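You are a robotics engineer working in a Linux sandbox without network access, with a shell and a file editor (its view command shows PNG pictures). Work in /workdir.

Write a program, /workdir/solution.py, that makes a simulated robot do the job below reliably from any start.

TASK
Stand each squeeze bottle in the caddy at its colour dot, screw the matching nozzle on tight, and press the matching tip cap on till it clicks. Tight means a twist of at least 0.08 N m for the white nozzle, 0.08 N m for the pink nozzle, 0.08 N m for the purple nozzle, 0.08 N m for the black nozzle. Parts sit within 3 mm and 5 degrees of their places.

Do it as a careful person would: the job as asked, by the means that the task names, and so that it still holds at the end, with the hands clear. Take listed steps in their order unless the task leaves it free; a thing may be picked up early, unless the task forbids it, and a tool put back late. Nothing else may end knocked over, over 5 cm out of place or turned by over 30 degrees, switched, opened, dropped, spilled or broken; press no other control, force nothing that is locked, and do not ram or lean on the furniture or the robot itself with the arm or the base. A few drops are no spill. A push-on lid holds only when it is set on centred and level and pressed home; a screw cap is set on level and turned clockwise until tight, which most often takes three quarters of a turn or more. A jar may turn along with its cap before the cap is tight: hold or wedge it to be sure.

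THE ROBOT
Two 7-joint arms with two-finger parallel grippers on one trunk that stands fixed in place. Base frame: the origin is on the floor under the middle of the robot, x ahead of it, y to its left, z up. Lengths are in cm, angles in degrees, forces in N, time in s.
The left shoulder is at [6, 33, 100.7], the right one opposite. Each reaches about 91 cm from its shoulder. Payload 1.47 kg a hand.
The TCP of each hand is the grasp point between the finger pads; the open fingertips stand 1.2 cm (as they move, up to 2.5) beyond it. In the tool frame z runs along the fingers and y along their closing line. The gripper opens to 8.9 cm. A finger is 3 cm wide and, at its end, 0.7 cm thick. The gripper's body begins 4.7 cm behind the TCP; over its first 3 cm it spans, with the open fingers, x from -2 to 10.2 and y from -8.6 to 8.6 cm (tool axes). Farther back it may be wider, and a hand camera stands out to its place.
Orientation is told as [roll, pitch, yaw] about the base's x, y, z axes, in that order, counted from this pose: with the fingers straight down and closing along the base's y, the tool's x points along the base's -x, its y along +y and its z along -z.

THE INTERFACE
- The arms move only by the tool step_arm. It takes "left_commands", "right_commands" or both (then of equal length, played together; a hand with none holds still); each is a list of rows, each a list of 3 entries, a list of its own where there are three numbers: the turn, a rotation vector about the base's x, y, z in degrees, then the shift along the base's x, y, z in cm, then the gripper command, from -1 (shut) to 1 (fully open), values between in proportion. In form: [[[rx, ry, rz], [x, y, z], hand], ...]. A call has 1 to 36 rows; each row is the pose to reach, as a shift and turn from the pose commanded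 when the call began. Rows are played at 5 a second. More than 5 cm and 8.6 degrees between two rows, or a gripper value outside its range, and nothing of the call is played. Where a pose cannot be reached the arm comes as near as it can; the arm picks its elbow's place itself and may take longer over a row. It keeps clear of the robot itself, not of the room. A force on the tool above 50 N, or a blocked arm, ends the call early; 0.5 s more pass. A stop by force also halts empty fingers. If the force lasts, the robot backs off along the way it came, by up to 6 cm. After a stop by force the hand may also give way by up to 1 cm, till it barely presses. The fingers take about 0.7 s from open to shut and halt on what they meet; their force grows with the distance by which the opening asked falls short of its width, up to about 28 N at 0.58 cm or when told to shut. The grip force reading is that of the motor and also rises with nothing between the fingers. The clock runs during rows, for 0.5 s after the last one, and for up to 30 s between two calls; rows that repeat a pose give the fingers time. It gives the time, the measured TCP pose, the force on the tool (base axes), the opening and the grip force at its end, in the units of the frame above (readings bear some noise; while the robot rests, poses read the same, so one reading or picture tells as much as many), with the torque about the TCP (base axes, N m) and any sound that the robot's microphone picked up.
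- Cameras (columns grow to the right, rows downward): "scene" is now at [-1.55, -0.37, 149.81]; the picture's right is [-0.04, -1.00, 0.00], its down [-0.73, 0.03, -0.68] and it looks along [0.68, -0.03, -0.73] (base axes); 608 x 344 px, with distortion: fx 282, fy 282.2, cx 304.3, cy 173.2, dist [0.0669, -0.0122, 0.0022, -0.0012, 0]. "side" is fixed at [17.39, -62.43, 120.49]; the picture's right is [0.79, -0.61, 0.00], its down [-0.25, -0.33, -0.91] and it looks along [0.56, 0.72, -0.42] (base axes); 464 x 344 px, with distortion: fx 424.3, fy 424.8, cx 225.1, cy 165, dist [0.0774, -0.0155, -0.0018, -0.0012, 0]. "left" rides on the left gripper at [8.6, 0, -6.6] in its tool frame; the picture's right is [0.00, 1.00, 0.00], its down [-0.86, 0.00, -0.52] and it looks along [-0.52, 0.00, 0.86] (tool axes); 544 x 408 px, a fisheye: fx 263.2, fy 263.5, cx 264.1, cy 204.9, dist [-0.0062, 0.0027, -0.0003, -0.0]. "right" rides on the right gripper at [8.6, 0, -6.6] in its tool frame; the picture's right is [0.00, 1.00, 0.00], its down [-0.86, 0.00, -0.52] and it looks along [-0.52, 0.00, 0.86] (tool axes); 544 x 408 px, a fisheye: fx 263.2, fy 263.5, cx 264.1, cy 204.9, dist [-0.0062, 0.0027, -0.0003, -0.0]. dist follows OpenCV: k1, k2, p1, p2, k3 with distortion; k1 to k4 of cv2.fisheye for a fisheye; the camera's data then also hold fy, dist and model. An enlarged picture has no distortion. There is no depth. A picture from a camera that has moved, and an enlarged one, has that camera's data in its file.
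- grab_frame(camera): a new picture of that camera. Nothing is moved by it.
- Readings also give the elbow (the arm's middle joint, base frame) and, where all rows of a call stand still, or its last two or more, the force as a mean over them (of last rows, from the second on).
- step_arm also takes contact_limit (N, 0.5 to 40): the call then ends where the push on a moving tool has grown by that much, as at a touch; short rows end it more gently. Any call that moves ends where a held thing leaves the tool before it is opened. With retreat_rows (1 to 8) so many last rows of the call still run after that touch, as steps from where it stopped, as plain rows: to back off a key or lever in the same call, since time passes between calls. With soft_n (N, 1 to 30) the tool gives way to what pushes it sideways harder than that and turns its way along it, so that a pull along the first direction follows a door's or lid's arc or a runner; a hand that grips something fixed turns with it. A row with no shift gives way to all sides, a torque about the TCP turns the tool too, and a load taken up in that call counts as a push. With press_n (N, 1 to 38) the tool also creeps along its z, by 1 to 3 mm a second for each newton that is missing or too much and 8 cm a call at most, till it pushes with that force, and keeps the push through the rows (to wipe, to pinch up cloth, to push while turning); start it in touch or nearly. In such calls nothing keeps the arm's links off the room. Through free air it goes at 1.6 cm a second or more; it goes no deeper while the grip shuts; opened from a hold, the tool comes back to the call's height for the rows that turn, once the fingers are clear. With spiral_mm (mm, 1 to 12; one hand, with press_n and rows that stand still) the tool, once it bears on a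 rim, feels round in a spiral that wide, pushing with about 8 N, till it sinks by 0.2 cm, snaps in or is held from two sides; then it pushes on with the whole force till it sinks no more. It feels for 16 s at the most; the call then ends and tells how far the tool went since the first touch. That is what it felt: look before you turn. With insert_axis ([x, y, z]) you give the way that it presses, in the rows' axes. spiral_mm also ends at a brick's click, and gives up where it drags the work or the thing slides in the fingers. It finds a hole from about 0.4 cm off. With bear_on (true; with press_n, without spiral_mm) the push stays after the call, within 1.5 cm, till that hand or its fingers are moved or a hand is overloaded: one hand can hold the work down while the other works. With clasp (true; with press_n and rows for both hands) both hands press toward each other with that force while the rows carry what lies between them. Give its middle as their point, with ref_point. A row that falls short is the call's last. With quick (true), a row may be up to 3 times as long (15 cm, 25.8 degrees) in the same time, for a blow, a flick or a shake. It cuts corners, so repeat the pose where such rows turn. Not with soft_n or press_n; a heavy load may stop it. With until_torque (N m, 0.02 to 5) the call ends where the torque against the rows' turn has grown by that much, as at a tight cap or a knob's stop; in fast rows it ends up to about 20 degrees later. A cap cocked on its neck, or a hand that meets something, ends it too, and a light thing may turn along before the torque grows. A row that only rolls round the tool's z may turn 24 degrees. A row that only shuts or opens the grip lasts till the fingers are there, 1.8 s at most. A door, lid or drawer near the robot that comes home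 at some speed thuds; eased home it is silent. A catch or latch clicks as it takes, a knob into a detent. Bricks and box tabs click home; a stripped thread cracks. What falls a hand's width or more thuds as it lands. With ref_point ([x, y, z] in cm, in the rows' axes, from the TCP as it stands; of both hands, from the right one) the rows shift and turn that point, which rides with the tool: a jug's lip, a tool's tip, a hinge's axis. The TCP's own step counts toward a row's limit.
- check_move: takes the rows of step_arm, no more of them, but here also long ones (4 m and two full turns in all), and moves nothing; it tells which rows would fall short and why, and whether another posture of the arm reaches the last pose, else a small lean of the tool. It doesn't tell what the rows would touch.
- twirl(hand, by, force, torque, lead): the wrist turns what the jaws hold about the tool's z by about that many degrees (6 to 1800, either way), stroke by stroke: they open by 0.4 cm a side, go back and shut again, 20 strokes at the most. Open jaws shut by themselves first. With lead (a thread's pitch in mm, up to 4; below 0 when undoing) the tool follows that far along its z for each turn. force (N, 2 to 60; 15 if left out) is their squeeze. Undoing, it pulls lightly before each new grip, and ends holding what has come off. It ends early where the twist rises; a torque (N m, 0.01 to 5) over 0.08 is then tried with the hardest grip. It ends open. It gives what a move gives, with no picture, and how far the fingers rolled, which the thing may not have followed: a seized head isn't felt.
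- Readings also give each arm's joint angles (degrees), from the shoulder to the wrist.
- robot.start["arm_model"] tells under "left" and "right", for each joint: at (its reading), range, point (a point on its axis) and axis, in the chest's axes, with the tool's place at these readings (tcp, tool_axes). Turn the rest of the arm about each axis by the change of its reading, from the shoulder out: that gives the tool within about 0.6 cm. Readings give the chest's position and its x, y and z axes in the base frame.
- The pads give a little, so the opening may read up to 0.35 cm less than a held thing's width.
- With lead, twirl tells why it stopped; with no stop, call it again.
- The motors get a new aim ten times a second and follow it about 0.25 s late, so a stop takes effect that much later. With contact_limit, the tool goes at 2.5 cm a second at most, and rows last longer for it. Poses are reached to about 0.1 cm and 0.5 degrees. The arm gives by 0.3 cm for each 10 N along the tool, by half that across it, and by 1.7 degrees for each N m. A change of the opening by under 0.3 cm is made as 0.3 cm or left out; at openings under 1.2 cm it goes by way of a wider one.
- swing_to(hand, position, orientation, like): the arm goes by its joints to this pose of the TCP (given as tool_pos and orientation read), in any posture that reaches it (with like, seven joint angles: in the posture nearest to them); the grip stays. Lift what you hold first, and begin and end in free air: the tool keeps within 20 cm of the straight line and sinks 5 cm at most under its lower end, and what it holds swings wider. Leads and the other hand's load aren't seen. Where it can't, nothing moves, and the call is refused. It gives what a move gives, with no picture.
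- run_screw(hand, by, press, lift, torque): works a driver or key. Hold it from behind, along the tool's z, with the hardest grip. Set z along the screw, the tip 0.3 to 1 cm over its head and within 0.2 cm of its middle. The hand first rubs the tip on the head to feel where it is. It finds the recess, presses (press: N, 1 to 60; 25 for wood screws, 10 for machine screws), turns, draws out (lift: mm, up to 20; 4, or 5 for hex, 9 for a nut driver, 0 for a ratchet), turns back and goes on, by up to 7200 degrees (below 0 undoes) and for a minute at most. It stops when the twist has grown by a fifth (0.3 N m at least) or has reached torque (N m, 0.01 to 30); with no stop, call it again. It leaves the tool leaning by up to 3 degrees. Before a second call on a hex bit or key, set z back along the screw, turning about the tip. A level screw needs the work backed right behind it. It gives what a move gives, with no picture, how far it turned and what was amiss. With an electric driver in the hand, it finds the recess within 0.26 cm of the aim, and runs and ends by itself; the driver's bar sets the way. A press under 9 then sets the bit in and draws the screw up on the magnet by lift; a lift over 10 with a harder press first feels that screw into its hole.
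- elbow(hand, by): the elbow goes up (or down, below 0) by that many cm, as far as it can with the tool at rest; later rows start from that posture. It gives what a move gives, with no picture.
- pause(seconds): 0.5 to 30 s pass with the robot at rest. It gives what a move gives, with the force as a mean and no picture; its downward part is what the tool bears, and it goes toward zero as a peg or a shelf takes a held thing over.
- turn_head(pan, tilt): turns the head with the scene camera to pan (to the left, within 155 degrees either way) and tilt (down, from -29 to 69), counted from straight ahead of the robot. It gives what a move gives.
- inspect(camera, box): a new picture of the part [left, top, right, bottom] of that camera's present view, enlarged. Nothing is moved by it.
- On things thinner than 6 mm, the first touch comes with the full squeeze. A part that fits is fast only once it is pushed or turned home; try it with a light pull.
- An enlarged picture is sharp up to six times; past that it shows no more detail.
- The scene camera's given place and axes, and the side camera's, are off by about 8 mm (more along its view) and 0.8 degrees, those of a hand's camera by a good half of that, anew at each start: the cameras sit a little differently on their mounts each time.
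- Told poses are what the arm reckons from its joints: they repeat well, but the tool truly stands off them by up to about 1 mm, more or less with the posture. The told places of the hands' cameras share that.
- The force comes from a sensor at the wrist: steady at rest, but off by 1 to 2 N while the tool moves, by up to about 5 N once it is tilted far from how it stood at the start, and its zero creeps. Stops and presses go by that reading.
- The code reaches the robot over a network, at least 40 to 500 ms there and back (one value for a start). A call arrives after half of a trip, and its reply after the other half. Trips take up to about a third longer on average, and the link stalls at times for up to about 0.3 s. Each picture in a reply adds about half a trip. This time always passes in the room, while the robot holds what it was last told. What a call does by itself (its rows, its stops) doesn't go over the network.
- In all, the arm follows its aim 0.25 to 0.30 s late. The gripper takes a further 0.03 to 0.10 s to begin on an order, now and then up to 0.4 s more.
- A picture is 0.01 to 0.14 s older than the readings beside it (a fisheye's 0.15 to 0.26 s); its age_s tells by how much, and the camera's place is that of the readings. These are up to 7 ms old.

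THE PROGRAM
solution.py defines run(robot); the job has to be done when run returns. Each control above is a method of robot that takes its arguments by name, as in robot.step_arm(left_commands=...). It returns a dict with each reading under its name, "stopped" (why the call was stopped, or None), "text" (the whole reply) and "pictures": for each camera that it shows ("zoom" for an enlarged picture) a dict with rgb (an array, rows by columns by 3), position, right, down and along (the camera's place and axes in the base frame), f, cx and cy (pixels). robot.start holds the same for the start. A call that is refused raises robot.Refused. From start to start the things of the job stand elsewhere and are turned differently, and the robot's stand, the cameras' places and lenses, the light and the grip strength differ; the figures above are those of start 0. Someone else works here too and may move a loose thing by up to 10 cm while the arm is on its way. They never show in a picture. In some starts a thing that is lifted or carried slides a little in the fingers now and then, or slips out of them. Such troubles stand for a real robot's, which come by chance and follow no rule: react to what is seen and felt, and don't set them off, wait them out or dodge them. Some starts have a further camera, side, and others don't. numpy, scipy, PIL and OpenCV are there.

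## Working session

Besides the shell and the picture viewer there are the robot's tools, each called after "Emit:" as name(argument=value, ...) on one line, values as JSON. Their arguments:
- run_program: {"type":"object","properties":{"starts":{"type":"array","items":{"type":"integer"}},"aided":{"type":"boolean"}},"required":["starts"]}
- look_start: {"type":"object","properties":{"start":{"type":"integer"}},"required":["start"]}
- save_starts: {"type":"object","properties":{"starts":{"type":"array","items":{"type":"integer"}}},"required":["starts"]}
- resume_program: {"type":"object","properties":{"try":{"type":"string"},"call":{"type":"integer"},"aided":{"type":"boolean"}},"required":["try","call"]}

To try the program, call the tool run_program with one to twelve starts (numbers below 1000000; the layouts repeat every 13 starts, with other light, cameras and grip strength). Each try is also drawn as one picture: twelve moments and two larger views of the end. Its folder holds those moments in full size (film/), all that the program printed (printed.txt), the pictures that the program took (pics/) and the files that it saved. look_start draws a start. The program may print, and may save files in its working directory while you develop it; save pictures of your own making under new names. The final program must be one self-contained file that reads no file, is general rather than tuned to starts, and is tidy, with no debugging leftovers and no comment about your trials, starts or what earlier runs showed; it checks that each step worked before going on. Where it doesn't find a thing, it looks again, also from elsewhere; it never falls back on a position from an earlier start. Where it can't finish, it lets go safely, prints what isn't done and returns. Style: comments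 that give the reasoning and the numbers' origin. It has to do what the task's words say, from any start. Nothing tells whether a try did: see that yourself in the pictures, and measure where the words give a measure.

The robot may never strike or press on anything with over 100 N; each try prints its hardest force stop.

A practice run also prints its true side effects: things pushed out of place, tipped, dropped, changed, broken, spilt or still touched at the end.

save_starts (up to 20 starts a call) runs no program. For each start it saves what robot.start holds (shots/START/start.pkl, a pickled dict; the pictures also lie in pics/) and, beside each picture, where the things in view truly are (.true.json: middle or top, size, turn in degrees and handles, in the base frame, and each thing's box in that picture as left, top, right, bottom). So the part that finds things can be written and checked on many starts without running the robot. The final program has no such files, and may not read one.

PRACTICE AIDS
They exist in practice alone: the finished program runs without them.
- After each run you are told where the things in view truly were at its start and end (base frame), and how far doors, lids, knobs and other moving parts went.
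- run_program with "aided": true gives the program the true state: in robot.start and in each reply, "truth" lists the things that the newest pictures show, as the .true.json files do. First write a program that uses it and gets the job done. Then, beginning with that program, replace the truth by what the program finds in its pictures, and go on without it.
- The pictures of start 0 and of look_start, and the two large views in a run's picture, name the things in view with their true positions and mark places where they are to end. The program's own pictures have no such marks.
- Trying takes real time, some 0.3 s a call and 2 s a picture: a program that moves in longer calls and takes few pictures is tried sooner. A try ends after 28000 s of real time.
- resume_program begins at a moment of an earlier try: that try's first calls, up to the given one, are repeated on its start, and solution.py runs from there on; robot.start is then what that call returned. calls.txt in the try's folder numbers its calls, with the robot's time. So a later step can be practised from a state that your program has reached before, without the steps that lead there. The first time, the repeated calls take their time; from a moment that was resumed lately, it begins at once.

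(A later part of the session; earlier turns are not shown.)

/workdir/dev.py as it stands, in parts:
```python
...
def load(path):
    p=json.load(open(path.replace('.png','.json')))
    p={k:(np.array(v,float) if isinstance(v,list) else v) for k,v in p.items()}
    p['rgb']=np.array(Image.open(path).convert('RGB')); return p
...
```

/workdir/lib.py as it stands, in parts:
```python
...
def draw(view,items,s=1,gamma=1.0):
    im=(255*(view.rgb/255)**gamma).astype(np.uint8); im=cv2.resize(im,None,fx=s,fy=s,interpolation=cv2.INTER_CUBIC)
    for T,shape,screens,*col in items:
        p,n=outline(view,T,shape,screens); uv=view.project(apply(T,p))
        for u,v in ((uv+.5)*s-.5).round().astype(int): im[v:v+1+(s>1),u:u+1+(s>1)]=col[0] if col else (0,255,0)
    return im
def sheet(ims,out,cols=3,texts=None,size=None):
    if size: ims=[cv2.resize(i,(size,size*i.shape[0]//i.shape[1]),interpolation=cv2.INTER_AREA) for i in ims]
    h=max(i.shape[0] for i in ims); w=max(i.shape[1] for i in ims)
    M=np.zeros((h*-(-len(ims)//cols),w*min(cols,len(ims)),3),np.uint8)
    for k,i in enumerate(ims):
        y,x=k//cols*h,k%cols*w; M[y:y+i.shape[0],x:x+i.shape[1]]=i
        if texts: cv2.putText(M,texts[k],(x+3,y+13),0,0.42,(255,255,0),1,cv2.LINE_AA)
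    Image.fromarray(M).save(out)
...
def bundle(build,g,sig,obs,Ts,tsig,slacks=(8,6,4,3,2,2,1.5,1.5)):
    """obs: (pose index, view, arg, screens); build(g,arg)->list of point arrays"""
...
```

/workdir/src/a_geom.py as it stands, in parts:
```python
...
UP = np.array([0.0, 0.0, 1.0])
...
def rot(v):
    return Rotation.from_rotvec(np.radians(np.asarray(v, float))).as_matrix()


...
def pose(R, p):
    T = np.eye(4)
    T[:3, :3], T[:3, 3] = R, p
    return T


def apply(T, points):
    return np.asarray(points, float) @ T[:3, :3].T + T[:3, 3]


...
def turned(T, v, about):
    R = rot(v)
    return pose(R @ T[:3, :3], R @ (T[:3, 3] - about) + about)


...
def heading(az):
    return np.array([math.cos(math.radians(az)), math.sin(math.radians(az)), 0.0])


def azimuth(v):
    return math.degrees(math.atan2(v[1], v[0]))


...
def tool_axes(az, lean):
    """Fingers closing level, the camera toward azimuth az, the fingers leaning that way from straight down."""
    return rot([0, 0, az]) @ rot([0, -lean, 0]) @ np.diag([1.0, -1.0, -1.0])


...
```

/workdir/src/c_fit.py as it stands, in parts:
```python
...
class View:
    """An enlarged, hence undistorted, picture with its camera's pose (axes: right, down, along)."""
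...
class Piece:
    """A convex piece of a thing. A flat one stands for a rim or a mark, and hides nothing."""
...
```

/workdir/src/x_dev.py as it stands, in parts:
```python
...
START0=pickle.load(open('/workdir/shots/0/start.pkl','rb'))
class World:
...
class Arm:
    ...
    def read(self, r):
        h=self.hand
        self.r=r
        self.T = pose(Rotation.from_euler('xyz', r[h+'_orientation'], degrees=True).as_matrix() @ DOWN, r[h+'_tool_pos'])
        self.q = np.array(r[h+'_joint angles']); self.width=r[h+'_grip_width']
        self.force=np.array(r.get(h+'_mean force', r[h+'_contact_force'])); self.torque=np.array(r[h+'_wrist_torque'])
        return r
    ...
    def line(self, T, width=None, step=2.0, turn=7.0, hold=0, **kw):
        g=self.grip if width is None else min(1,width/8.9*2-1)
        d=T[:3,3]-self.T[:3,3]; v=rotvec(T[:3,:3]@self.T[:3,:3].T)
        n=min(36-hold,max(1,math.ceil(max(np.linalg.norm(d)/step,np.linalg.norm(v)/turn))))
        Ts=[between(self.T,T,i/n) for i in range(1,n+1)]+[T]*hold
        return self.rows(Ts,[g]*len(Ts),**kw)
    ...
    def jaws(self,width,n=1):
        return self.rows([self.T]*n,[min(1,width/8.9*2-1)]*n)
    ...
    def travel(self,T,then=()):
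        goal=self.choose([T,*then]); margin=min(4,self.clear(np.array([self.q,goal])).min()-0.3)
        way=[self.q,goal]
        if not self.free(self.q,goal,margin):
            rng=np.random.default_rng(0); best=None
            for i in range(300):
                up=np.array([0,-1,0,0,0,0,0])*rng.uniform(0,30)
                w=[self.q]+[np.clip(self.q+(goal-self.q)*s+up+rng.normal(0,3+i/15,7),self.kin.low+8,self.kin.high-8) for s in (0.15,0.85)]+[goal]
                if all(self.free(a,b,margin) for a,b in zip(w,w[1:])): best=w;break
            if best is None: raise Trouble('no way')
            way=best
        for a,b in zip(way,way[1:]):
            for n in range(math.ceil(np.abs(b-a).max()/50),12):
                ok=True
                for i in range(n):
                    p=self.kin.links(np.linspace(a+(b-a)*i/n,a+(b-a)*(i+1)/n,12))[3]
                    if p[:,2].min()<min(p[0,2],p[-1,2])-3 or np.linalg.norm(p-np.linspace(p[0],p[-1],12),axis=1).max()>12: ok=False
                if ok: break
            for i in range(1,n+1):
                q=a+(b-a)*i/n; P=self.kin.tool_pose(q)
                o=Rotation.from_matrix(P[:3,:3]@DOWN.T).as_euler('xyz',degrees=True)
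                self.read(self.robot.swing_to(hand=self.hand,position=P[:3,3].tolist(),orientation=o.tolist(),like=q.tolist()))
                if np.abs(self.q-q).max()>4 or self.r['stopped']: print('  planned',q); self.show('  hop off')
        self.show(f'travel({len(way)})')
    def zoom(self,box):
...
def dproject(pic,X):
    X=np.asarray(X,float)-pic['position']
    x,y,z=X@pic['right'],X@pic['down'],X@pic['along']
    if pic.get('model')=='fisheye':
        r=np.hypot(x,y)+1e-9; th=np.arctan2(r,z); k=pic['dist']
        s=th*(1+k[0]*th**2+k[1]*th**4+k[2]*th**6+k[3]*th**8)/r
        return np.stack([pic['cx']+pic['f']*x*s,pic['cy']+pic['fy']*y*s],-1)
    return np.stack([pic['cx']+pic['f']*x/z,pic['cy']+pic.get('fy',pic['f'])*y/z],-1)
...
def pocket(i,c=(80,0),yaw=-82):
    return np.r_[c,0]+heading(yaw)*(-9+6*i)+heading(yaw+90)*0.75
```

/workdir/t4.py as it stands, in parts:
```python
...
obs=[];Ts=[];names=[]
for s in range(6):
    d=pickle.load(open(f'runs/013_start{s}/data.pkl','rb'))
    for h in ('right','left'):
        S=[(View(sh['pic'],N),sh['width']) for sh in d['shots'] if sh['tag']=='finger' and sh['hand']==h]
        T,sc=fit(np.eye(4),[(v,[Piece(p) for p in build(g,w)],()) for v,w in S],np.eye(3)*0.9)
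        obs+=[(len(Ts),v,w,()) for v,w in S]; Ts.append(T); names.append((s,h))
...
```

View /workdir/v/m.png

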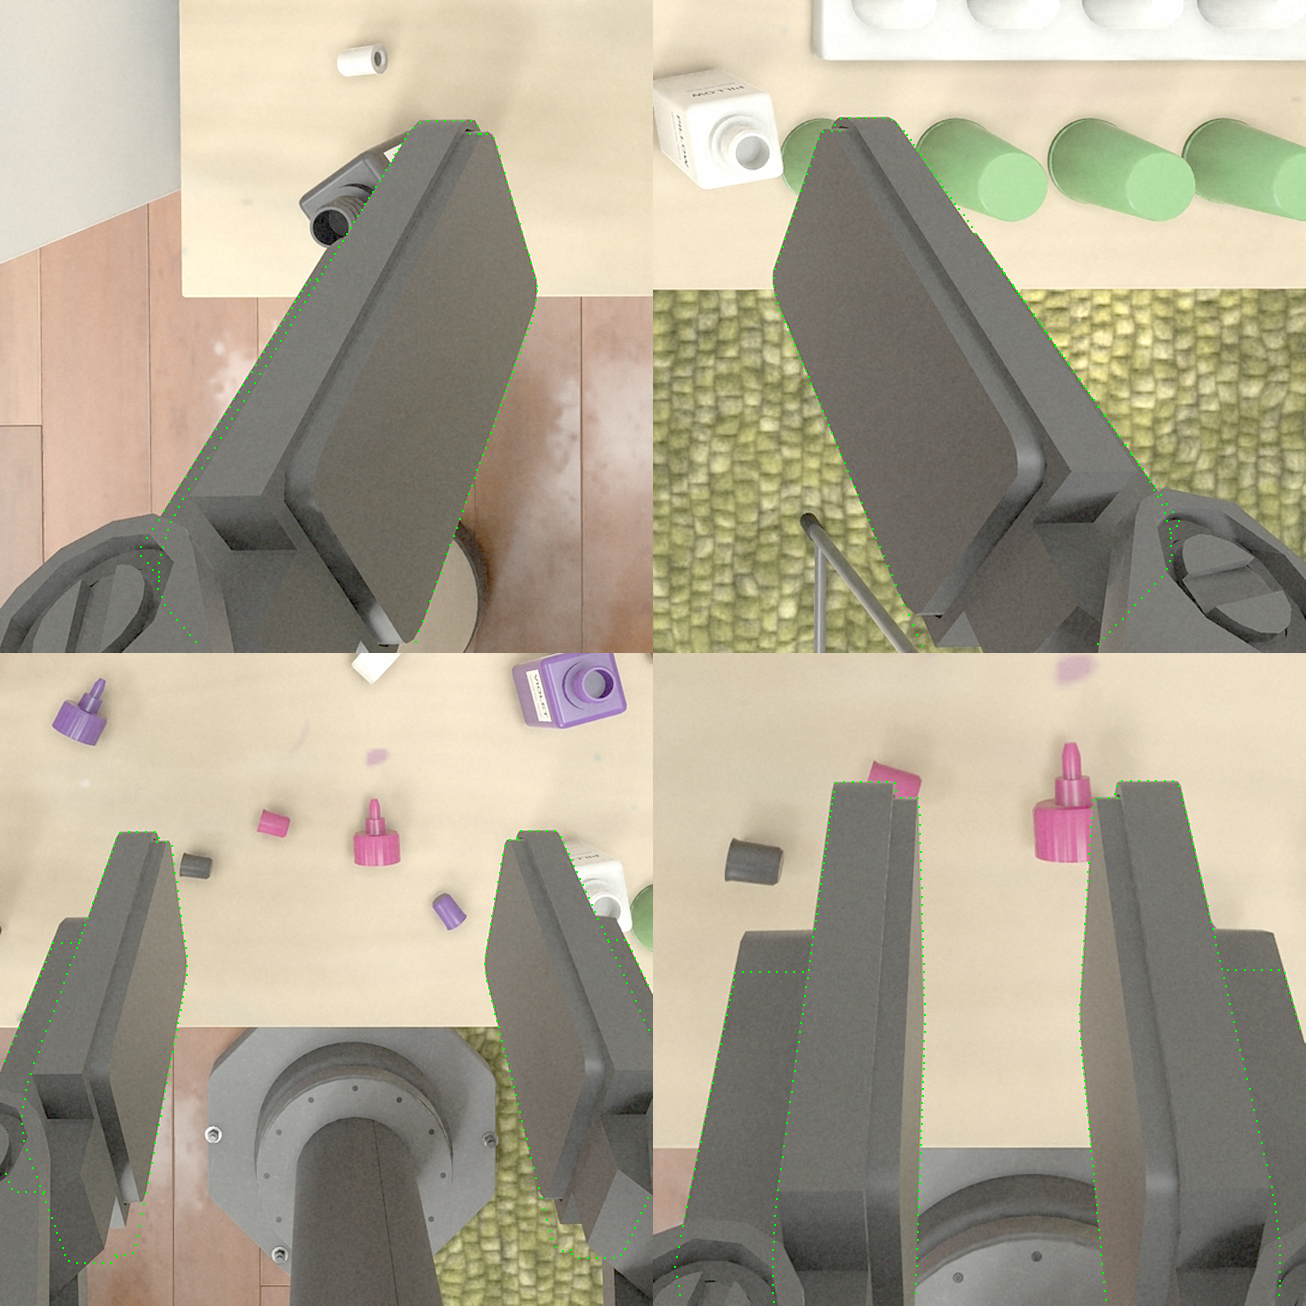

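```bash
cd /workdir; cat > e9.py <<'E'
def run(robot):
    W=World(left=22); W.blocks['bottles']=(70,0,0,20,60,0,83)
    arms=[Arm(robot,h,W) for h in ('left','right')]
    out={'start':{k:v for k,v in robot.start.items()},'shots':[],'touch':[]}
    tr={t['name']:t for t in robot.start['truth']}
    def park(a):
        s=1 if a.hand=='left' else -1
        a.travel(pose(tool_axes(20*s,15),[33,48*s,110]))
    def keep(a,tag,r):
        out['shots'].append(dict(tag=tag,hand=a.hand,T=a.T.copy(),width=a.width,pic=list(r['pictures'].values())[0],truth=r['truth'],q=a.q.copy()))
        for t in r['truth']: tr[t['name']]=t
    def shot(a,tag,X,half):
        p=dict(START0['pictures'][a.hand]); R=a.T[:3,:3]
        p.update(position=a.T[:3,3]+R@[8.6,0,-6.6],right=R[:,1],down=R@[-.857,0,-.516],along=R@[-.516,0,.857])
        u,v=dproject(p,X); u=np.clip(u,half,544-half); v=np.clip(v,half,408-half)
        keep(a,tag,robot.inspect(camera=a.hand,box=[int(b) for b in (u-half,v-half,u+half,v+half)]))
    def go(a,T):
        try: a.travel(T); a.line(T,hold=2); return True
        except Exception as e: print('skip',e); return False
    park(arms[0]); a=arms[1]
    R=tool_axes(0,48); go(a,pose(R,np.array([66,5,116])-R@[8.6,0,-6.6]))
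    shot(a,'wide',[70,5,74],200)
    for box in ([80,235,200,355],[335,235,455,355]): keep(a,'finger',robot.inspect(camera=a.hand,box=box))
    for w,box in ((5.0,[165,215,365,355]),(1.5,[204,215,324,335])):
        a.jaws(w); a.line(a.T,hold=1); keep(a,'finger',robot.inspect(camera=a.hand,box=box))
    a.jaws(6.5)
    c=np.array(tr['bottle caddy']['centre']); yaw=tr['bottle caddy']['yaw']
    for i,az,ln in ((2,0,48),(2,35,55),(3,-15,60),(1,15,40)):
        P=pocket(i,c[:2],yaw)+[0,0,77.2]; R=tool_axes(az,ln)
        if go(a,pose(R,P+[0,0,12]-heading(az)*5)): shot(a,'caddy',P,90)
    loose=[t for t in tr.values() if any(k in t['name'] for k in ('squeeze','nozzle','tip cap'))]
    bott=np.array([t['centre'] for t in loose if 'squeeze' in t['name']])
    b=np.array(tr['white squeeze bottle']['centre'])
    for az,ln in ((-20,48),(25,55),(60,48)):
        if go(a,pose(tool_axes(az,ln),b+[0,0,9]-heading(az)*6)): shot(a,'white squeeze bottle',b+[0,0,1],80)
    b=np.array(tr['purple squeeze bottle']['centre'])
    for az,ln in ((-10,60),(35,48)):
        if go(a,pose(tool_axes(az,ln),b+[0,0,9]-heading(az)*6)): shot(a,'purple squeeze bottle',b+[0,0,1],80)
    for kind in ('nozzle','tip cap'):
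        t=min((t for t in loose if kind in t['name'] and t['tilt']>45),key=lambda t:math.hypot(t['centre'][0]-6,t['centre'][1]+33)); b=np.array(t['centre'])
        for az in (-120,-40,40,120):
            if go(a,pose(tool_axes(az,0),b+[0,0,12])): shot(a,t['name'],b,45)
    del W.blocks['bottles']
    P=np.array([t['centre'][:2] for t in loose]); G=np.array([(x,y) for x in range(55,68) for y in range(int(c[1])-16,int(c[1])+6)])
    d=np.minimum(np.linalg.norm(G[:,None]-P,axis=2).min(1),np.linalg.norm(G[:,None]-bott[:,:2],axis=2).min(1)-5); spot=G[d.argmax()]; print('spot',spot,d.max())
    W.blocks['bottles']=(70,0,0,20,60,0,83)
    a.jaws(1.5)
    for az in (0,120):
        go(a,pose(tool_axes(az,0),np.r_[spot,88])); T=a.T.copy()
        a.line(pose(T[:3,:3],np.r_[spot,77.3]),hold=2); f0=a.force[2]
        for z in np.arange(77.0,76.0,-0.1):
            a.line(pose(T[:3,:3],np.r_[spot,z]),hold=3); print(f'cmd {z:.2f} read {a.T[2,3]:.2f} F {a.force[2]-f0:.1f}',end='; ')
            if a.force[2]-f0>6: break
        shot(a,'touch',a.T[:3,3],60); p=out['shots'][-1]['pic']; print('\noffset',np.array(p['position'])-apply(a.T,[8.6,0,-6.6]))
        a.line(T)
    if len(sys.argv)>=0 and abs(c[1])<0.01:
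        a.jaws(3.0); go(a,pose(tool_axes(0,45),[55,-14,100])); l=arms[0]
        R=tool_axes(-90,100)
        if go(l,pose(tool_axes(-75,75),[42,14,108])):
            for w in (3.0,):
                shot(l,'hand',apply(a.T,[0,0,-10]),150); out['shots'][-1]['other']=(a.T.copy(),a.q.copy(),a.width)
            for az,ln in ((60,70),(90,30)):
                if go(a,pose(tool_axes(az,ln),[50,-10,102])):
                    shot(l,'hand',apply(a.T,[0,0,-7]),130); out['shots'][-1]['other']=(a.T.copy(),a.q.copy(),a.width)
    pickle.dump(out,open('data.pkl','wb'))
import sys
E
cat src/a_geom.py src/b_arm.py src/x_dev.py e9.py | sed "s/        self.show(f'travel({len(way)})')/        pass/" > solution.py
```

```text
(no output)
```

Emit:
run_program(starts=[3,0,2], aided=true)

```text
start 3: the program ran to its end; ended at 138 s after 107 calls; force stops 0; side effects: none; picture: runs/014_start3/film.png
truly, at the start (base frame, cm): bottle caddy middle [80.6, 17.7, 75.6], turned -86.0 degrees; white squeeze bottle middle [61.8, 8.8, 77.8], turned -176.0 degrees; pink squeeze bottle middle [73.7, 37.6, 77.8], turned -4.0 degrees; purple squeeze bottle middle [68.4, -1.9, 77.8], turned 67.0 degrees; black squeeze bottle middle [71.1, 24.0, 77.8], turned -92.0 degrees; white nozzle middle [71.4, 18.1, 75.7], turned 174.0 degrees; white tip cap middle [60.0, 23.6, 74.7], turned 22.0 degrees; pink nozzle middle [64.7, 16.5, 75.3], turned 68.0 degrees; pink tip cap middle [57.2, 37.1, 74.7], turned -140.0 degrees; purple nozzle middle [60.3, 30.0, 75.3], turned 1.0 degrees; purple tip cap middle [65.7, 4.2, 74.7], turned -86.0 degrees; black nozzle middle [55.4, 22.2, 75.3], turned 88.0 degrees; black tip cap middle [58.3, 3.4, 74.8], turned 173.0 degrees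; green dosing cup middle [54.2, -9.8, 76.0], turned 180.0 degrees; green dosing cup middle [54.2, -16.4, 76.0], turned 180.0 degrees; label card middle [62.0, 63.0, 91.1], turned -90.0 degrees
truly, at the end (base frame, cm): bottle caddy middle [80.6, 17.7, 75.6], turned -86.0 degrees; white squeeze bottle middle [61.8, 8.8, 77.8], turned -176.0 degrees; pink squeeze bottle middle [73.7, 37.6, 77.8], turned -4.0 degrees; purple squeeze bottle middle [68.4, -1.9, 77.8], turned 67.0 degrees; black squeeze bottle middle [71.1, 24.0, 77.8], turned -92.0 degrees; white nozzle middle [71.4, 18.1, 75.7], turned 174.0 degrees; white tip cap middle [60.0, 23.6, 74.7], turned 22.0 degrees; pink nozzle middle [64.7, 16.5, 75.3], turned 68.0 degrees; pink tip cap middle [57.2, 37.1, 74.7], turned -140.0 degrees; purple nozzle middle [60.3, 30.0, 75.3], turned 1.0 degrees; purple tip cap middle [65.7, 4.2, 74.7], turned -86.0 degrees; black nozzle middle [55.4, 22.2, 75.3], turned 88.0 degrees; black tip cap middle [58.3, 3.4, 74.8], turned 173.0 degrees; green dosing cup middle [54.2, -9.8, 76.0], turned 180.0 degrees; green dosing cup middle [54.2, -16.4, 76.0], turned 180.0 degrees; label card middle [62.0, 63.0, 91.1], turned -90.0 degrees
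skip no posture
  planned [  25.1    11.14    0.46  104.56 -118.29   -5.99  103.15]
[49]   hop off r p[ 60.18   2.82 105.92] az40.7 ln61.6 w6.48 gf0.0 F[ 0.2 -0.1  0.2] M[-0.01  0.02  0.03] q[  30   12   -4  103 -124   -7  110] 
  planned [ 16.28  19.12   5.19  99.76 -96.52 -13.67  77.95]
[55]   hop off r p[ 63.69   3.25 105.37] az44.2 ln61.0 w6.48 gf0.0 F[0.3 0.2 0.6] M[-0.08  0.07  0.01] q[ 20  19   1 101 -92 -15  75] 
skip no posture
skip no posture
skip no posture
skip no posture
spot [55 17] 5.215361924162118
cmd 77.00 read 77.06 F 0.2; cmd 76.90 read 76.87 F 0.2; cmd 76.80 read 76.78 F 0.2; cmd 76.70 read 76.73 F 0.2; cmd 76.60 read 76.63 F 0.3; cmd 76.50 read 76.59 F 1.9; cmd 76.40 read 76.59 F 5.3; cmd 76.30 read 76.59 F 8.2; 
offset [-0.27  0.04 -0.25]
cmd 77.00 read 77.07 F 0.2; cmd 76.90 read 76.88 F 0.3; cmd 76.80 read 76.77 F 0.2; cmd 76.70 read 76.70 F 0.2; cmd 76.60 read 76.63 F 0.2; cmd 76.50 read 76.58 F 1.2; cmd 76.40 read 76.57 F 3.3; cmd 76.30 read 76.58 F 6.9; 
offset [-0.05 -0.05 -0.25]

start 0: the program ran to its end; ended at 209 s after 156 calls; force stops 0; side effects: none; picture: runs/014_start0/film.png
truly, at the start (base frame, cm): bottle caddy middle [80.0, 0.0, 75.6], turned -82.0 degrees; white squeeze bottle middle [70.5, -9.7, 77.8], turned -172.0 degrees; pink squeeze bottle middle [70.6, -2.0, 77.8], turned -103.0 degrees; purple squeeze bottle middle [61.8, -23.6, 77.8], turned -7.0 degrees; black squeeze bottle middle [53.5, 14.8, 77.8], turned 90.0 degrees; white nozzle middle [71.0, -15.1, 75.7], turned 179.0 degrees; white tip cap middle [59.2, -6.5, 74.7], turned 108.0 degrees; pink nozzle middle [60.0, -11.7, 75.3], turned -81.0 degrees; pink tip cap middle [62.4, 1.7, 74.7], turned 167.0 degrees; purple nozzle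 middle [71.2, 17.2, 75.3], turned 170.0 degrees; purple tip cap middle [49.0, -23.2, 74.7], turned -96.0 degrees; black nozzle middle [62.6, 10.5, 75.3], turned 48.0 degrees; black tip cap middle [50.4, -8.1, 74.7], turned -90.0 degrees; green dosing cup middle [54.2, -29.8, 76.0], turned 180.0 degrees; green dosing cup middle [54.2, -36.4, 76.0], turned 180.0 degrees; green dosing cup middle [54.2, -43.0, 76.0], turned 180.0 degrees
truly, at the end (base frame, cm): bottle caddy middle [80.0, 0.0, 75.6], turned -82.0 degrees; white squeeze bottle middle [70.5, -9.7, 77.8], turned -172.0 degrees; pink squeeze bottle middle [70.6, -2.0, 77.8], turned -103.0 degrees; purple squeeze bottle middle [61.8, -23.6, 77.8], turned -7.0 degrees; black squeeze bottle middle [53.5, 14.8, 77.8], turned 90.0 degrees; white nozzle middle [71.0, -15.1, 75.7], turned 179.0 degrees; white tip cap middle [59.2, -6.5, 74.7], turned 108.0 degrees; pink nozzle middle [60.0, -11.7, 75.3], turned -81.0 degrees; pink tip cap middle [62.4, 1.7, 74.7], turned 167.0 degrees; purple nozzle middle [71.2, 17.2, 75.3], turned 170.0 degrees; purple tip cap middle [49.0, -23.2, 74.7], turned -96.0 degrees; black nozzle middle [62.6, 10.5, 75.3], turned 48.0 degrees; black tip cap middle [50.4, -8.1, 74.7], turned -90.0 degrees; green dosing cup middle [54.2, -29.8, 76.0], turned 180.0 degrees; green dosing cup middle [54.2, -36.4, 76.0], turned 180.0 degrees; label card middle [62.0, 43.0, 91.1], turned -90.0 degrees
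  planned [ 54.44   3.11 -18.41 104.4  -38.3   51.91 -12.84]
[10]   hop off r p[ 58.64  -5.74 109.66] az38.0 ln40.0 w8.88 gf0.1 F[0.1 0.5 0.3] M[-0.06  0.06 -0.05] q[ 60   3 -24 104 -38  52 -13] 
  planned [  14.5    34.15   -4.44   69.2  -101.14  -11.9    99.14]
[32]   hop off r p[ 79.55  -5.84 113.47] az23.6 ln74.2 w6.53 gf0.0 F[-0.8  0.1  1.4] M[-0.11  0.17 -0.07] q[  11   34    1   71 -100  -10   95] 
  planned [103.99  61.27 -76.42 133.84 157.19  11.29 -87.  ]
[74]   hop off r p[ 55.9  -22.59  86.85] az-10.0 ln60.2 w6.53 gf0.0 F[-0.4  0.3  0.9] M[-0.04  0.1  -0.04] q[105  64 -76 134 154  12 -82] 
  planned [  0.08   2.6   12.75 131.78  -0.61  45.67  13.05]
[126]   hop off r p[ 48.95 -23.26  86.7 ] az0.3 ln0.2 w6.53 gf0.1 F[ 0.3  0.3 -0.2] M[-0.07  0.04  0.  ] q[-10   3  23 132  -1  46  13] 
  planned [ 18.03   2.76  -5.15 131.53   0.16  45.97 -67.  ]
[131]   hop off r p[ 48.98 -23.22  86.69] az79.8 ln0.1 w6.53 gf0.1 F[ 0.2  0.2 -0.1] M[-0.05  0.02  0.  ] q[  5   3   8 132  -1  46 -66] 
spot [55  0] 7.592759709091285
cmd 77.00 read 77.06 F 0.2; cmd 76.90 read 76.93 F 0.2; cmd 76.80 read 76.71 F 0.2; cmd 76.70 read 76.71 F 0.2; cmd 76.60 read 76.62 F 0.2; cmd 76.50 read 76.53 F 0.2; cmd 76.40 read 76.50 F 2.1; cmd 76.30 read 76.50 F 5.2; cmd 76.20 read 76.50 F 10.4; 
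offset [ 0.12 -0.06  0.02]
cmd 77.00 read 77.01 F 0.1; cmd 76.90 read 76.88 F 0.3; cmd 76.80 read 76.80 F 0.2; cmd 76.70 read 76.69 F 0.2; cmd 76.60 read 76.60 F 0.2; cmd 76.50 read 76.51 F 0.4; cmd 76.40 read 76.51 F 2.0; cmd 76.30 read 76.51 F 5.4; cmd 76.20 read 76.51 F 10.5; 
offset [ 0.05 -0.02 -0.01]
  planned [ 36.62  20.86  -1.14 101.13  42.98  26.93 -91.47]
[187]   hop off r p[59.89  9.21 98.43] az84.4 ln40.9 w3.04 gf0.1 F[-0.8  0.1  0.4] M[-0.07 -0.05 -0.1 ] q[ 33  21   3 101  40  26 -90] 
  planned [ 35.23 -61.59 -31.48 132.26  77.8   19.89  66.1 ]
[195]   hop off l p[ 44.25  39.74 139.72] az-21.4 ln108.2 w8.88 gf0.1 F[ 0.7  1.  -0.5] M[ 0.09 -0.15 -0.17] q[ 28 -58 -30 132  83  27  64] 
  planned [ 68.5  -69.59 -47.21 129.89 115.15  -7.01 105.05]
[197]   hop off l p[ 52.76  35.53 125.18] az-75.6 ln98.8 w8.88 gf0.1 F[ 0.7  1.1 -0.6] M[ 0.05 -0.15 -0.21] q[ 45 -52 -43 137 101  18 133]

start 2: the program ran to its end; ended at 180 s after 137 calls; force stops 0; side effects: none; picture: runs/014_start2/film.png
truly, at the start (base frame, cm): bottle caddy middle [78.8, 9.7, 75.6], turned -86.0 degrees; white squeeze bottle middle [55.6, -3.1, 77.8], turned -63.0 degrees; pink squeeze bottle middle [77.2, 32.7, 77.8], turned -156.0 degrees; purple squeeze bottle middle [67.5, -0.4, 77.8], turned 13.0 degrees; black squeeze bottle middle [70.7, 34.3, 77.8], turned -16.0 degrees; white nozzle middle [70.7, 16.3, 75.3], turned 86.0 degrees; white tip cap middle [63.0, 15.2, 74.7], turned -4.0 degrees; pink nozzle middle [63.1, 5.1, 75.3], turned -90.0 degrees; pink tip cap middle [56.0, 20.8, 74.7], turned -3.0 degrees; purple nozzle middle [65.9, 26.1, 75.3], turned -170.0 degrees; purple tip cap middle [51.9, 12.0, 74.7], turned 56.0 degrees; black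 nozzle middle [70.0, 8.3, 75.3], turned 16.0 degrees; black tip cap middle [52.9, 6.7, 74.7], turned -161.0 degrees; green dosing cup middle [54.2, -14.8, 76.0], turned 180.0 degrees; green dosing cup middle [54.2, -21.4, 76.0], turned 180.0 degrees; green dosing cup middle [54.2, -28.0, 76.0], turned 180.0 degrees
truly, at the end (base frame, cm): bottle caddy middle [78.8, 9.7, 75.6], turned -86.0 degrees; white squeeze bottle middle [55.6, -3.1, 77.8], turned -63.0 degrees; pink squeeze bottle middle [77.2, 32.7, 77.8], turned -156.0 degrees; purple squeeze bottle middle [67.5, -0.4, 77.8], turned 13.0 degrees; black squeeze bottle middle [70.7, 34.3, 77.8], turned -16.0 degrees; white nozzle middle [70.7, 16.3, 75.3], turned 86.0 degrees; white tip cap middle [63.0, 15.2, 74.7], turned -4.0 degrees; pink nozzle middle [63.1, 5.1, 75.3], turned -90.0 degrees; pink tip cap middle [56.0, 20.8, 74.7], turned -3.0 degrees; purple nozzle middle [65.9, 26.1, 75.3], turned -170.0 degrees; purple tip cap middle [51.9, 12.0, 74.7], turned 56.0 degrees; black nozzle middle [70.0, 8.3, 75.3], turned 16.0 degrees; black tip cap middle [52.9, 6.7, 74.7], turned -161.0 degrees; green dosing cup middle [54.2, -14.8, 76.0], turned 180.0 degrees; green dosing cup middle [54.2, -21.4, 76.0], turned 180.0 degrees; label card middle [62.0, 58.0, 91.1], turned -90.0 degrees
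  planned [  -8.26   -0.93   13.63  129.09 -105.75  -25.58   53.82]
[61]   hop off r p[ 52.62 -11.7   99.45] az59.5 ln49.1 w6.47 gf0.2 F[ 0.2  0.3 -0.1] M[-0.04  0.01 -0.02] q[  -3   -1    9  129 -108  -25   56] 
  planned [  7.88   7.42  14.38 117.44 -97.43   9.35  83.85]
[67]   hop off r p[ 62.42  -6.36 101.27] az24.7 ln56.7 w6.47 gf0.1 F[ 0.1  0.2 -0.1] M[-0.03  0.01  0.  ] q[  2   8  20 118 -97  10  83] 
spot [59 10] 6.389053137985317
cmd 77.00 read 76.97 F 0.2; cmd 76.90 read 76.90 F 0.2; cmd 76.80 read 76.80 F 0.2; cmd 76.70 read 76.71 F 0.4; cmd 76.60 read 76.62 F 0.4; cmd 76.50 read 76.52 F 0.2; cmd 76.40 read 76.46 F 2.1; cmd 76.30 read 76.46 F 4.2; cmd 76.20 read 76.46 F 8.6; 
offset [-0.08  0.06  0.03]
cmd 77.00 read 77.10 F 0.3; cmd 76.90 read 76.90 F 0.4; cmd 76.80 read 76.80 F 0.4; cmd 76.70 read 76.70 F 0.3; cmd 76.60 read 76.61 F 0.2; cmd 76.50 read 76.50 F 0.3; cmd 76.40 read 76.49 F 1.9; cmd 76.30 read 76.49 F 5.5; cmd 76.20 read 76.50 F 8.7; 
offset [-0.11  0.1   0.  ]
```

```bash
cd /workdir
sed -i 's/^g=\[.22.*/g=[.22,.7,1.6,.4,1.48,.13,.33,4.45,1.4,1.15,.8,0,0,4.5,0]/; s/^for s in range(6):/for s in [f"013_start{i}" for i in range(6)]+[f"014_start{i}" for i in (0,2,3)]:/; s/runs\/013_start{s}/runs\/{s}/; s/^        T,sc=fit/        if not S: continue\n        T,sc=fit/' t4.py; python t4.py; python - <<'E'
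exec(open('lib.py').read())
d=pickle.load(open('runs/014_start0/data.pkl','rb'))
print([(i,s['tag']) for i,s in enumerate(d['shots'])])
sheet([d['shots'][i]['pic']['rgb'] for i in (0,3,5,6,9,10,11,12,13)],'v/m.png',3,size=500)
E
```

```text
score 0.624 rms 0.73
{'a': 0.199, 'b': 0.703, 'hx': 1.657, 'r1': 0.433, 'px': 1.459, 'c': 0.104, 'r2': 0.238, 'L': 4.454, 't': 1.419, 'k': 1.132, 'bx': 0.785, 'd89': -0.041, 'd5': 0.008, 'L1': 4.461, 'f': 0.015} [0.01 0.   0.01 0.03 0.01 0.02 0.04 0.01 0.01 0.02 0.01 0.01 0.01 0.01 0.  ]
('013_start0', 'right') [-0.1  -0.13 -0.2 ] [0.4  0.8  0.08]
('013_start0', 'left') [-0.5   0.03  0.17] [-0.42  1.12 -0.53]
('013_start1', 'right') [-0.24 -0.33  0.41] [-0.56  0.51 -0.24]
('013_start1', 'left') [ 0.35 -0.21 -1.01] [-0.31  1.05 -0.21]
('013_start2', 'right') [-0.35  0.05 -0.53] [-0.04  1.39 -0.28]
('013_start2', 'left') [ 0.03  0.27 -0.4 ] [0.3  1.06 0.08]
('013_start3', 'right') [ 0.74  0.18 -1.08] [-0.34  0.95  0.14]
('013_start3', 'left') [-0.26 -0.22 -0.62] [-0.03  0.7   0.34]
('013_start4', 'right') [-0.24  0.33 -0.02] [-0.04  0.7  -0.06]
('013_start4', 'left') [-0.2   0.26 -0.41] [ 0.06  1.14 -0.19]
('013_start5', 'right') [-0.44  0.17  0.86] [-0.03  1.58  0.62]
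('013_start5', 'left') [ 0.23  0.06 -0.02] [0.17 1.42 0.42]
('014_start0', 'right') [-0.1  -0.13 -0.21] [0.4  0.78 0.08]
('014_start2', 'right') [-0.35  0.05 -0.53] [-0.04  1.39 -0.29]
('014_start3', 'right') [ 0.74  0.18 -1.08] [-0.33  0.93  0.13]
[(0, 'wide'), (1, 'finger'), (2, 'finger'), (3, 'finger'), (4, 'finger'), (5, 'caddy'), (6, 'caddy'), (7, 'caddy'), (8, 'caddy'), (9, 'white squeeze bottle'), (10, 'white squeeze bottle'), (11, 'white squeeze bottle'), (12, 'purple squeeze bottle'), (13, 'purple squeeze bottle'), (14, 'pink nozzle'), (15, 'pink nozzle'), (16, 'pink nozzle'), (17, 'pink nozzle'), (18, 'purple tip cap'), (19, 'purple tip cap'), (20, 'purple tip cap'), (21, 'purple tip cap'), (22, 'touch'), (23, 'touch'), (24, 'hand'), (25, 'hand'), (26, 'hand')]
```

View /workdir/v/m.png

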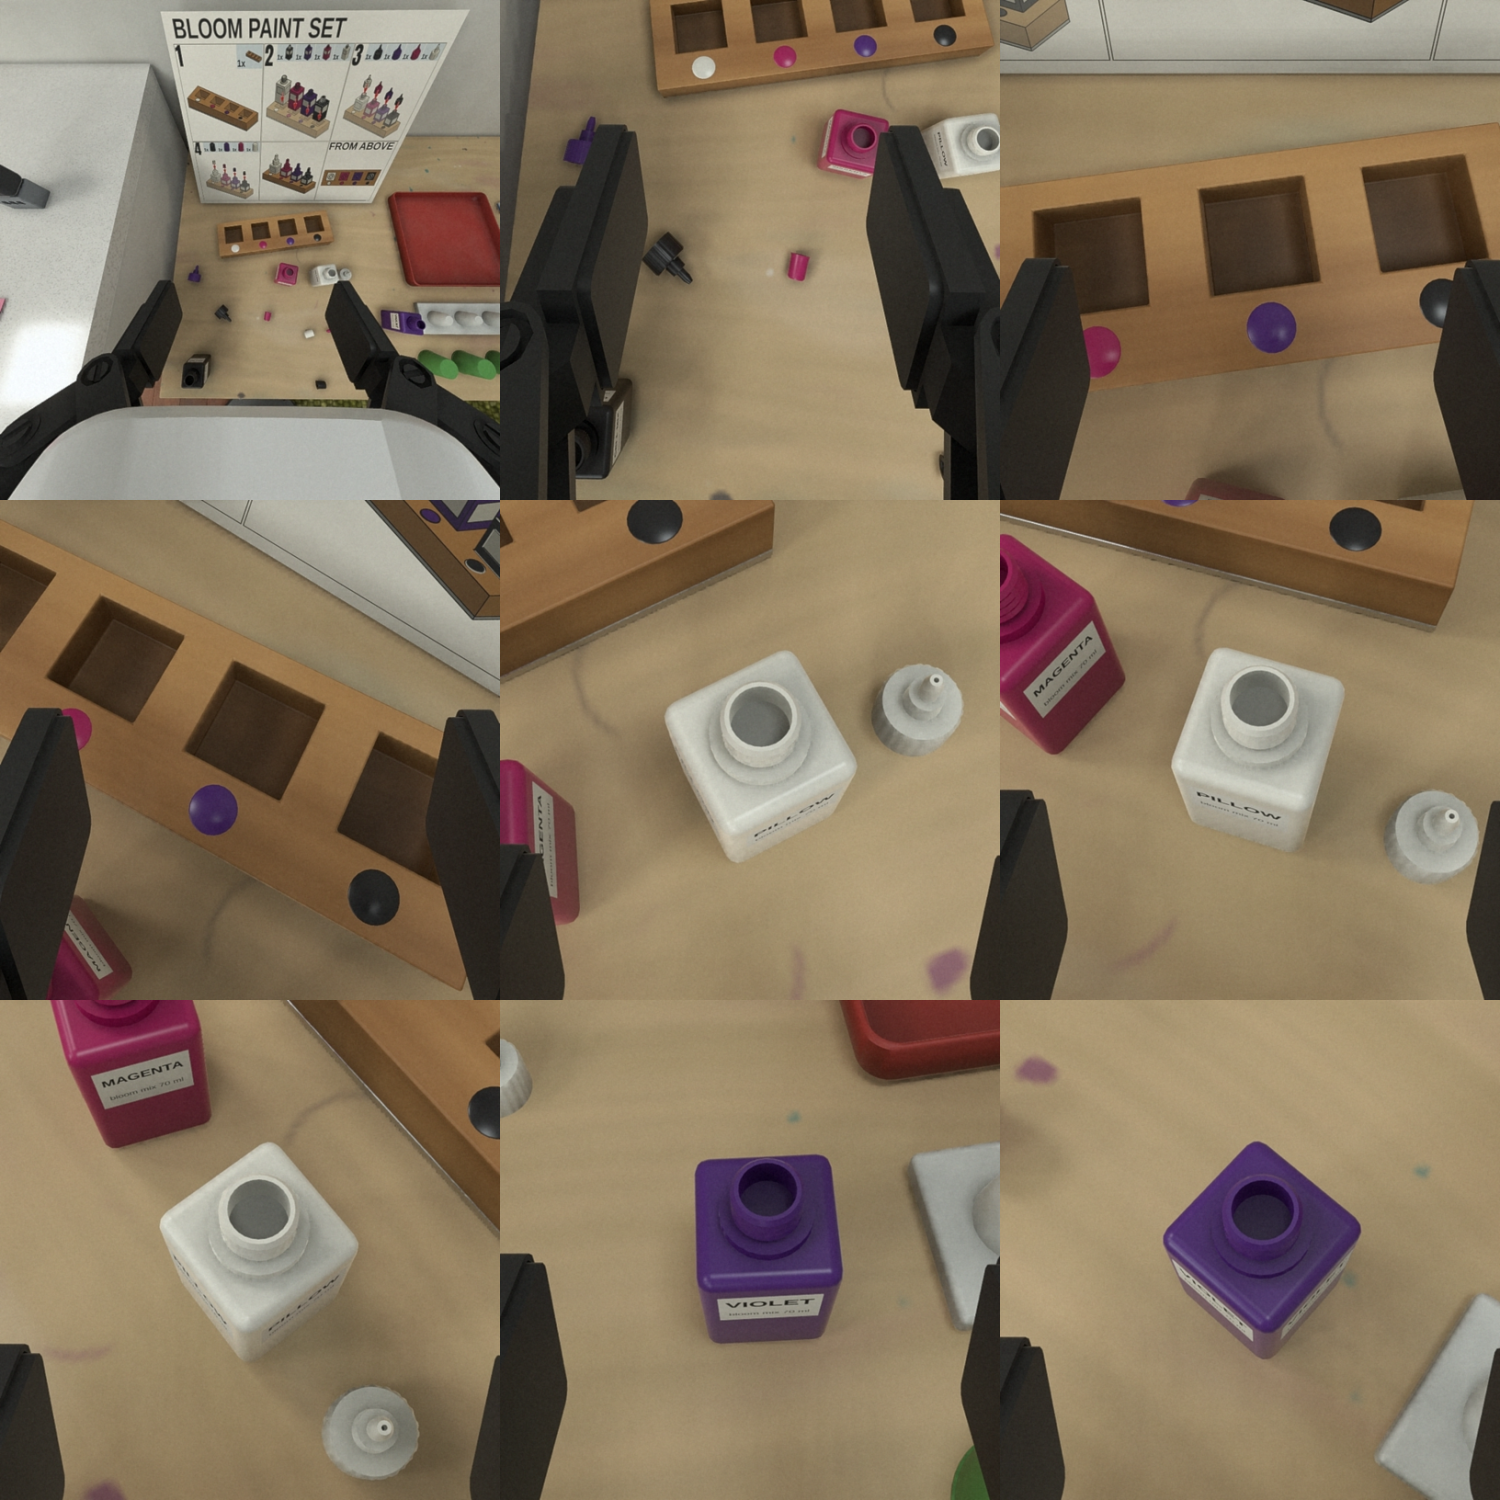

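```bash
cd /workdir; cat > t5.py <<'E'
exec(open('lib.py').read())
mounts=pickle.load(open('mounts.pkl','rb'))
dp=float(sys.argv[1])
def ring(*rings,at=(0,0)): return np.array([np.r_[at, z] + r * heading(a) for r, z in rings for a in range(0, 360, 10)])
def rbox(h,z0,z1,r):
    return np.array([np.array([sx*(h-r),sy*(h-r),z])+r*np.array([sx*math.cos(a)*math.cos(e),sy*math.sin(a)*math.cos(e),sz*math.sin(e)]) for sx in(-1,1) for sy in(-1,1) for z,sz in((z0+r,-1),(z1-r,1)) for a in np.radians([0,30,60,90]) for e in np.radians([0,30,60,90])])
def bottle(g,_):
    h,z1,r,rc,zc,rn,zn,ri=g
    return [rbox(h,0,z1,r),ring((rc,z1-.5),(rc,zc)),ring((rn,z1),(rn,zn)),ring((ri,zn))]
def nozzle(g,_):
    r,z1,r2,z2,rb,zb,rt,zt,re,ze=g
    return [ring((r,0),(r,z1),(r2,z2)),ring((rb,1),(rb,zb)),ring((rt,2),(rt,zt),(re,ze))]
def cap(g,_):
    rf,zf,r,z1,r2,z2=g
    return [ring((r,.05),(r,z1),(r2,z2)),ring((rf,0),(r-.05,zf))]
def caddy(g,_):
    hp,v,pitch,rd,vd,zd,top=g
    sq=lambda x,y,hx,hy:np.array([(x+a*hx,y+b*hy,top) for a in(-1,1) for b in (-1,1)])
    return [sq(0,0,12.5,3.75)]+[sq((i-1.5)*pitch,v,hp,hp) for i in range(4)]+[ring((rd,top+zd),at=((i-1.5)*pitch,vd)) for i in range(4)]
K={'squeeze':(bottle,[1.85,6.0,.3,1.25,6.3,.93,7.6,.75]),'nozzle':(nozzle,[1.28,1.45,1.18,1.55,.52,2.35,.3,3.1,.18,3.5]),'tip cap':(cap,[.7,.3,.64,1.35,.43,1.6]),'caddy':(caddy,[1.95,.75,6,.7,-2.5,.02,3.2])}
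ims=[]
for kind,(build,g) in K.items():
    obs=[];Ts=[];tr=[];names=[]
    shape=[Piece(p) for p in build(g,0)]
    for s in (0,2,3):
        d=pickle.load(open(f'runs/014_start{s}/data.pkl','rb')); M=turned(mounts[(f'014_start{s}','right')],[0,dp,0],np.array([0,0,1.]))
        for sh in d['shots']:
            if kind not in sh['tag']: continue
            t=[t for t in sh['truth'] if t['name']==(sh['tag'] if kind!='caddy' else 'bottle caddy')][0]; v=View(sh['pic'],sh['T']@M)
            c=np.array(t['centre']); L=t['size'][2]
            if t['tilt']<45: cands=[pose(rot([0,0,t['yaw']]),[c[0],c[1],74])]
            else: cands=[pose(rot([0,0,a])@rot([0,90,0]),np.r_[c[:2],74+(1.28 if kind=='nozzle' else .68)]-heading(a)*L/2) for a in t['yaw']+np.arange(4)*90]
            T,sc=max((fit(T,[(v,shape,())],np.eye(3)[:2]*.5,[UP*5],pivot=(0,0,L/2)) for T in cands),key=lambda r:r[1])
            obs.append((len(Ts),v,0,())); Ts.append(T); tr.append(c); names.append((s,sh['tag'],round(azimuth(sh['T'][:3,0]+sh['T'][:3,2])),sh['T']))
    g,e,Ts=bundle(build,g,np.full(len(g),.1),obs,Ts,[.3,.3,.0005,.002,.002,2],(6,4,3,2,2,1.5,1.5))
    print(kind,g.round(3).tolist())
    for n,T,c in zip(names,Ts,tr):
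        e=apply(T,[0,0,L/2])-c; print('  ',n[:3],e[:2],'cam',rot([0,0,-n[2]])[:2]@e,'yaw %.1f'%azimuth(T[:3,0]+T[:3,2]))
    shape=[Piece(p) for p in build(g,0)]
    ims+=[draw(obs[k][1],[(Ts[k],shape,())],gamma=.7) for k in (0,len(obs)-1)]
sheet(ims,'v/m.png',4,size=450)
E
python t5.py 0
```

```text
score 0.748 rms 0.57
squeeze [1.863, 5.832, 0.38, 1.27, 5.897, 0.822, 7.318, 0.712]
   (0, 'white squeeze bottle', -20) [0.13 0.03] cam [0.11 0.07] yaw -172.0
   (0, 'white squeeze bottle', 25) [0.17 0.18] cam [0.23 0.1 ] yaw -172.4
   (0, 'white squeeze bottle', 60) [0.04 0.24] cam [0.23 0.09] yaw -172.1
   (0, 'purple squeeze bottle', -10) [ 0.22 -0.18] cam [ 0.25 -0.14] yaw -6.7
   (0, 'purple squeeze bottle', 35) [0.17 0.1 ] cam [ 0.2  -0.02] yaw -6.8
   (2, 'white squeeze bottle', -20) [ 0.27 -0.13] cam [ 0.3  -0.03] yaw -63.0
   (2, 'white squeeze bottle', 25) [0.26 0.09] cam [ 0.28 -0.03] yaw -63.2
   (2, 'white squeeze bottle', 60) [0.14 0.22] cam [ 0.26 -0.02] yaw -62.9
   (2, 'purple squeeze bottle', -10) [ 0.23 -0.07] cam [ 0.24 -0.03] yaw 12.6
   (2, 'purple squeeze bottle', 35) [0.14 0.15] cam [0.21 0.04] yaw 12.6
   (3, 'white squeeze bottle', -20) [ 0.27 -0.07] cam [0.28 0.03] yaw -175.3
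   (3, 'white squeeze bottle', 25) [0.23 0.22] cam [0.31 0.1 ] yaw -176.0
   (3, 'white squeeze bottle', 60) [0.11 0.26] cam [0.28 0.03] yaw -175.5
   (3, 'purple squeeze bottle', -10) [ 0.38 -0.05] cam [0.38 0.02] yaw 67.1
   (3, 'purple squeeze bottle', 35) [0.23 0.18] cam [0.29 0.01] yaw 67.0
score 0.877 rms 0.48
nozzle [1.294, 1.448, 1.187, 1.64, 0.558, 2.417, 0.297, 3.113, 0.177, 3.51]
   (0, 'pink nozzle', -120) [-0.1  -0.12] cam [ 0.15 -0.03] yaw 99.7
   (0, 'pink nozzle', -40) [ 0.18 -0.07] cam [0.18 0.07] yaw 99.2
   (0, 'pink nozzle', 40) [0.18 0.23] cam [0.29 0.06] yaw 99.5
   (0, 'pink nozzle', 120) [-0.09  0.31] cam [ 0.32 -0.07] yaw 99.3
   (2, 'pink nozzle', -120) [-0.14 -0.26] cam [0.29 0.01] yaw 90.1
   (2, 'pink nozzle', -40) [ 0.23 -0.22] cam [ 0.32 -0.02] yaw 89.6
   (2, 'pink nozzle', 40) [0.24 0.16] cam [ 0.28 -0.03] yaw 90.1
   (2, 'pink nozzle', 120) [-0.14  0.23] cam [0.27 0.  ] yaw 89.7
score 0.913 rms 0.53
tip cap [0.691, 0.736, 0.624, 1.478, 0.498, 1.664]
   (0, 'purple tip cap', -120) [-0.17 -0.09] cam [ 0.16 -0.1 ] yaw -96.0
   (0, 'purple tip cap', -39) [ 0.1  -0.07] cam [0.12 0.01] yaw -96.3
   (0, 'purple tip cap', 40) [0.1  0.27] cam [0.25 0.14] yaw -96.0
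   (0, 'purple tip cap', 120) [-0.17  0.32] cam [ 0.36 -0.01] yaw -96.4
   (2, 'black tip cap', -120) [-0.17 -0.28] cam [ 0.33 -0.01] yaw -161.3
   (2, 'black tip cap', -40) [ 0.2  -0.21] cam [ 0.29 -0.04] yaw -160.9
   (2, 'black tip cap', 40) [0.19 0.14] cam [ 0.24 -0.01] yaw -161.3
   (2, 'black tip cap', 120) [-0.17  0.23] cam [0.28 0.03] yaw -160.6
   (3, 'purple tip cap', -120) [-0.06 -0.15] cam [0.16 0.02] yaw -85.5
   (3, 'purple tip cap', -40) [ 0.24 -0.13] cam [0.27 0.05] yaw -85.8
   (3, 'purple tip cap', 40) [0.23 0.16] cam [ 0.28 -0.03] yaw -85.7
   (3, 'purple tip cap', 120) [-0.05  0.2 ] cam [ 0.2  -0.06] yaw -85.9
score 0.739 rms 0.56
caddy [1.953, 0.753, 6.017, 0.845, -2.495, -0.063, 3.251]
   (0, 'caddy', 0) [0.13 0.06] cam [0.13 0.06] yaw -81.9
   (0, 'caddy', 35) [0.05 0.18] cam [0.14 0.12] yaw -82.0
   (0, 'caddy', -15) [ 0.1 -0. ] cam [0.1  0.02] yaw -81.9
   (0, 'caddy', 15) [0.15 0.11] cam [0.17 0.07] yaw -82.0
   (2, 'caddy', 0) [ 0.28 -0.06] cam [ 0.28 -0.06] yaw -85.9
   (2, 'caddy', 35) [0.24 0.14] cam [ 0.28 -0.02] yaw -86.2
   (2, 'caddy', -15) [ 0.26 -0.11] cam [ 0.28 -0.04] yaw -85.7
   (2, 'caddy', 15) [ 0.26 -0.01] cam [ 0.25 -0.08] yaw -85.9
   (3, 'caddy', 0) [ 0.22 -0.  ] cam [ 0.22 -0.  ] yaw -86.1
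   (3, 'caddy', 35) [0.2  0.16] cam [0.25 0.01] yaw -86.3
   (3, 'caddy', -15) [ 0.23 -0.06] cam [ 0.23 -0.  ] yaw -86.0
```

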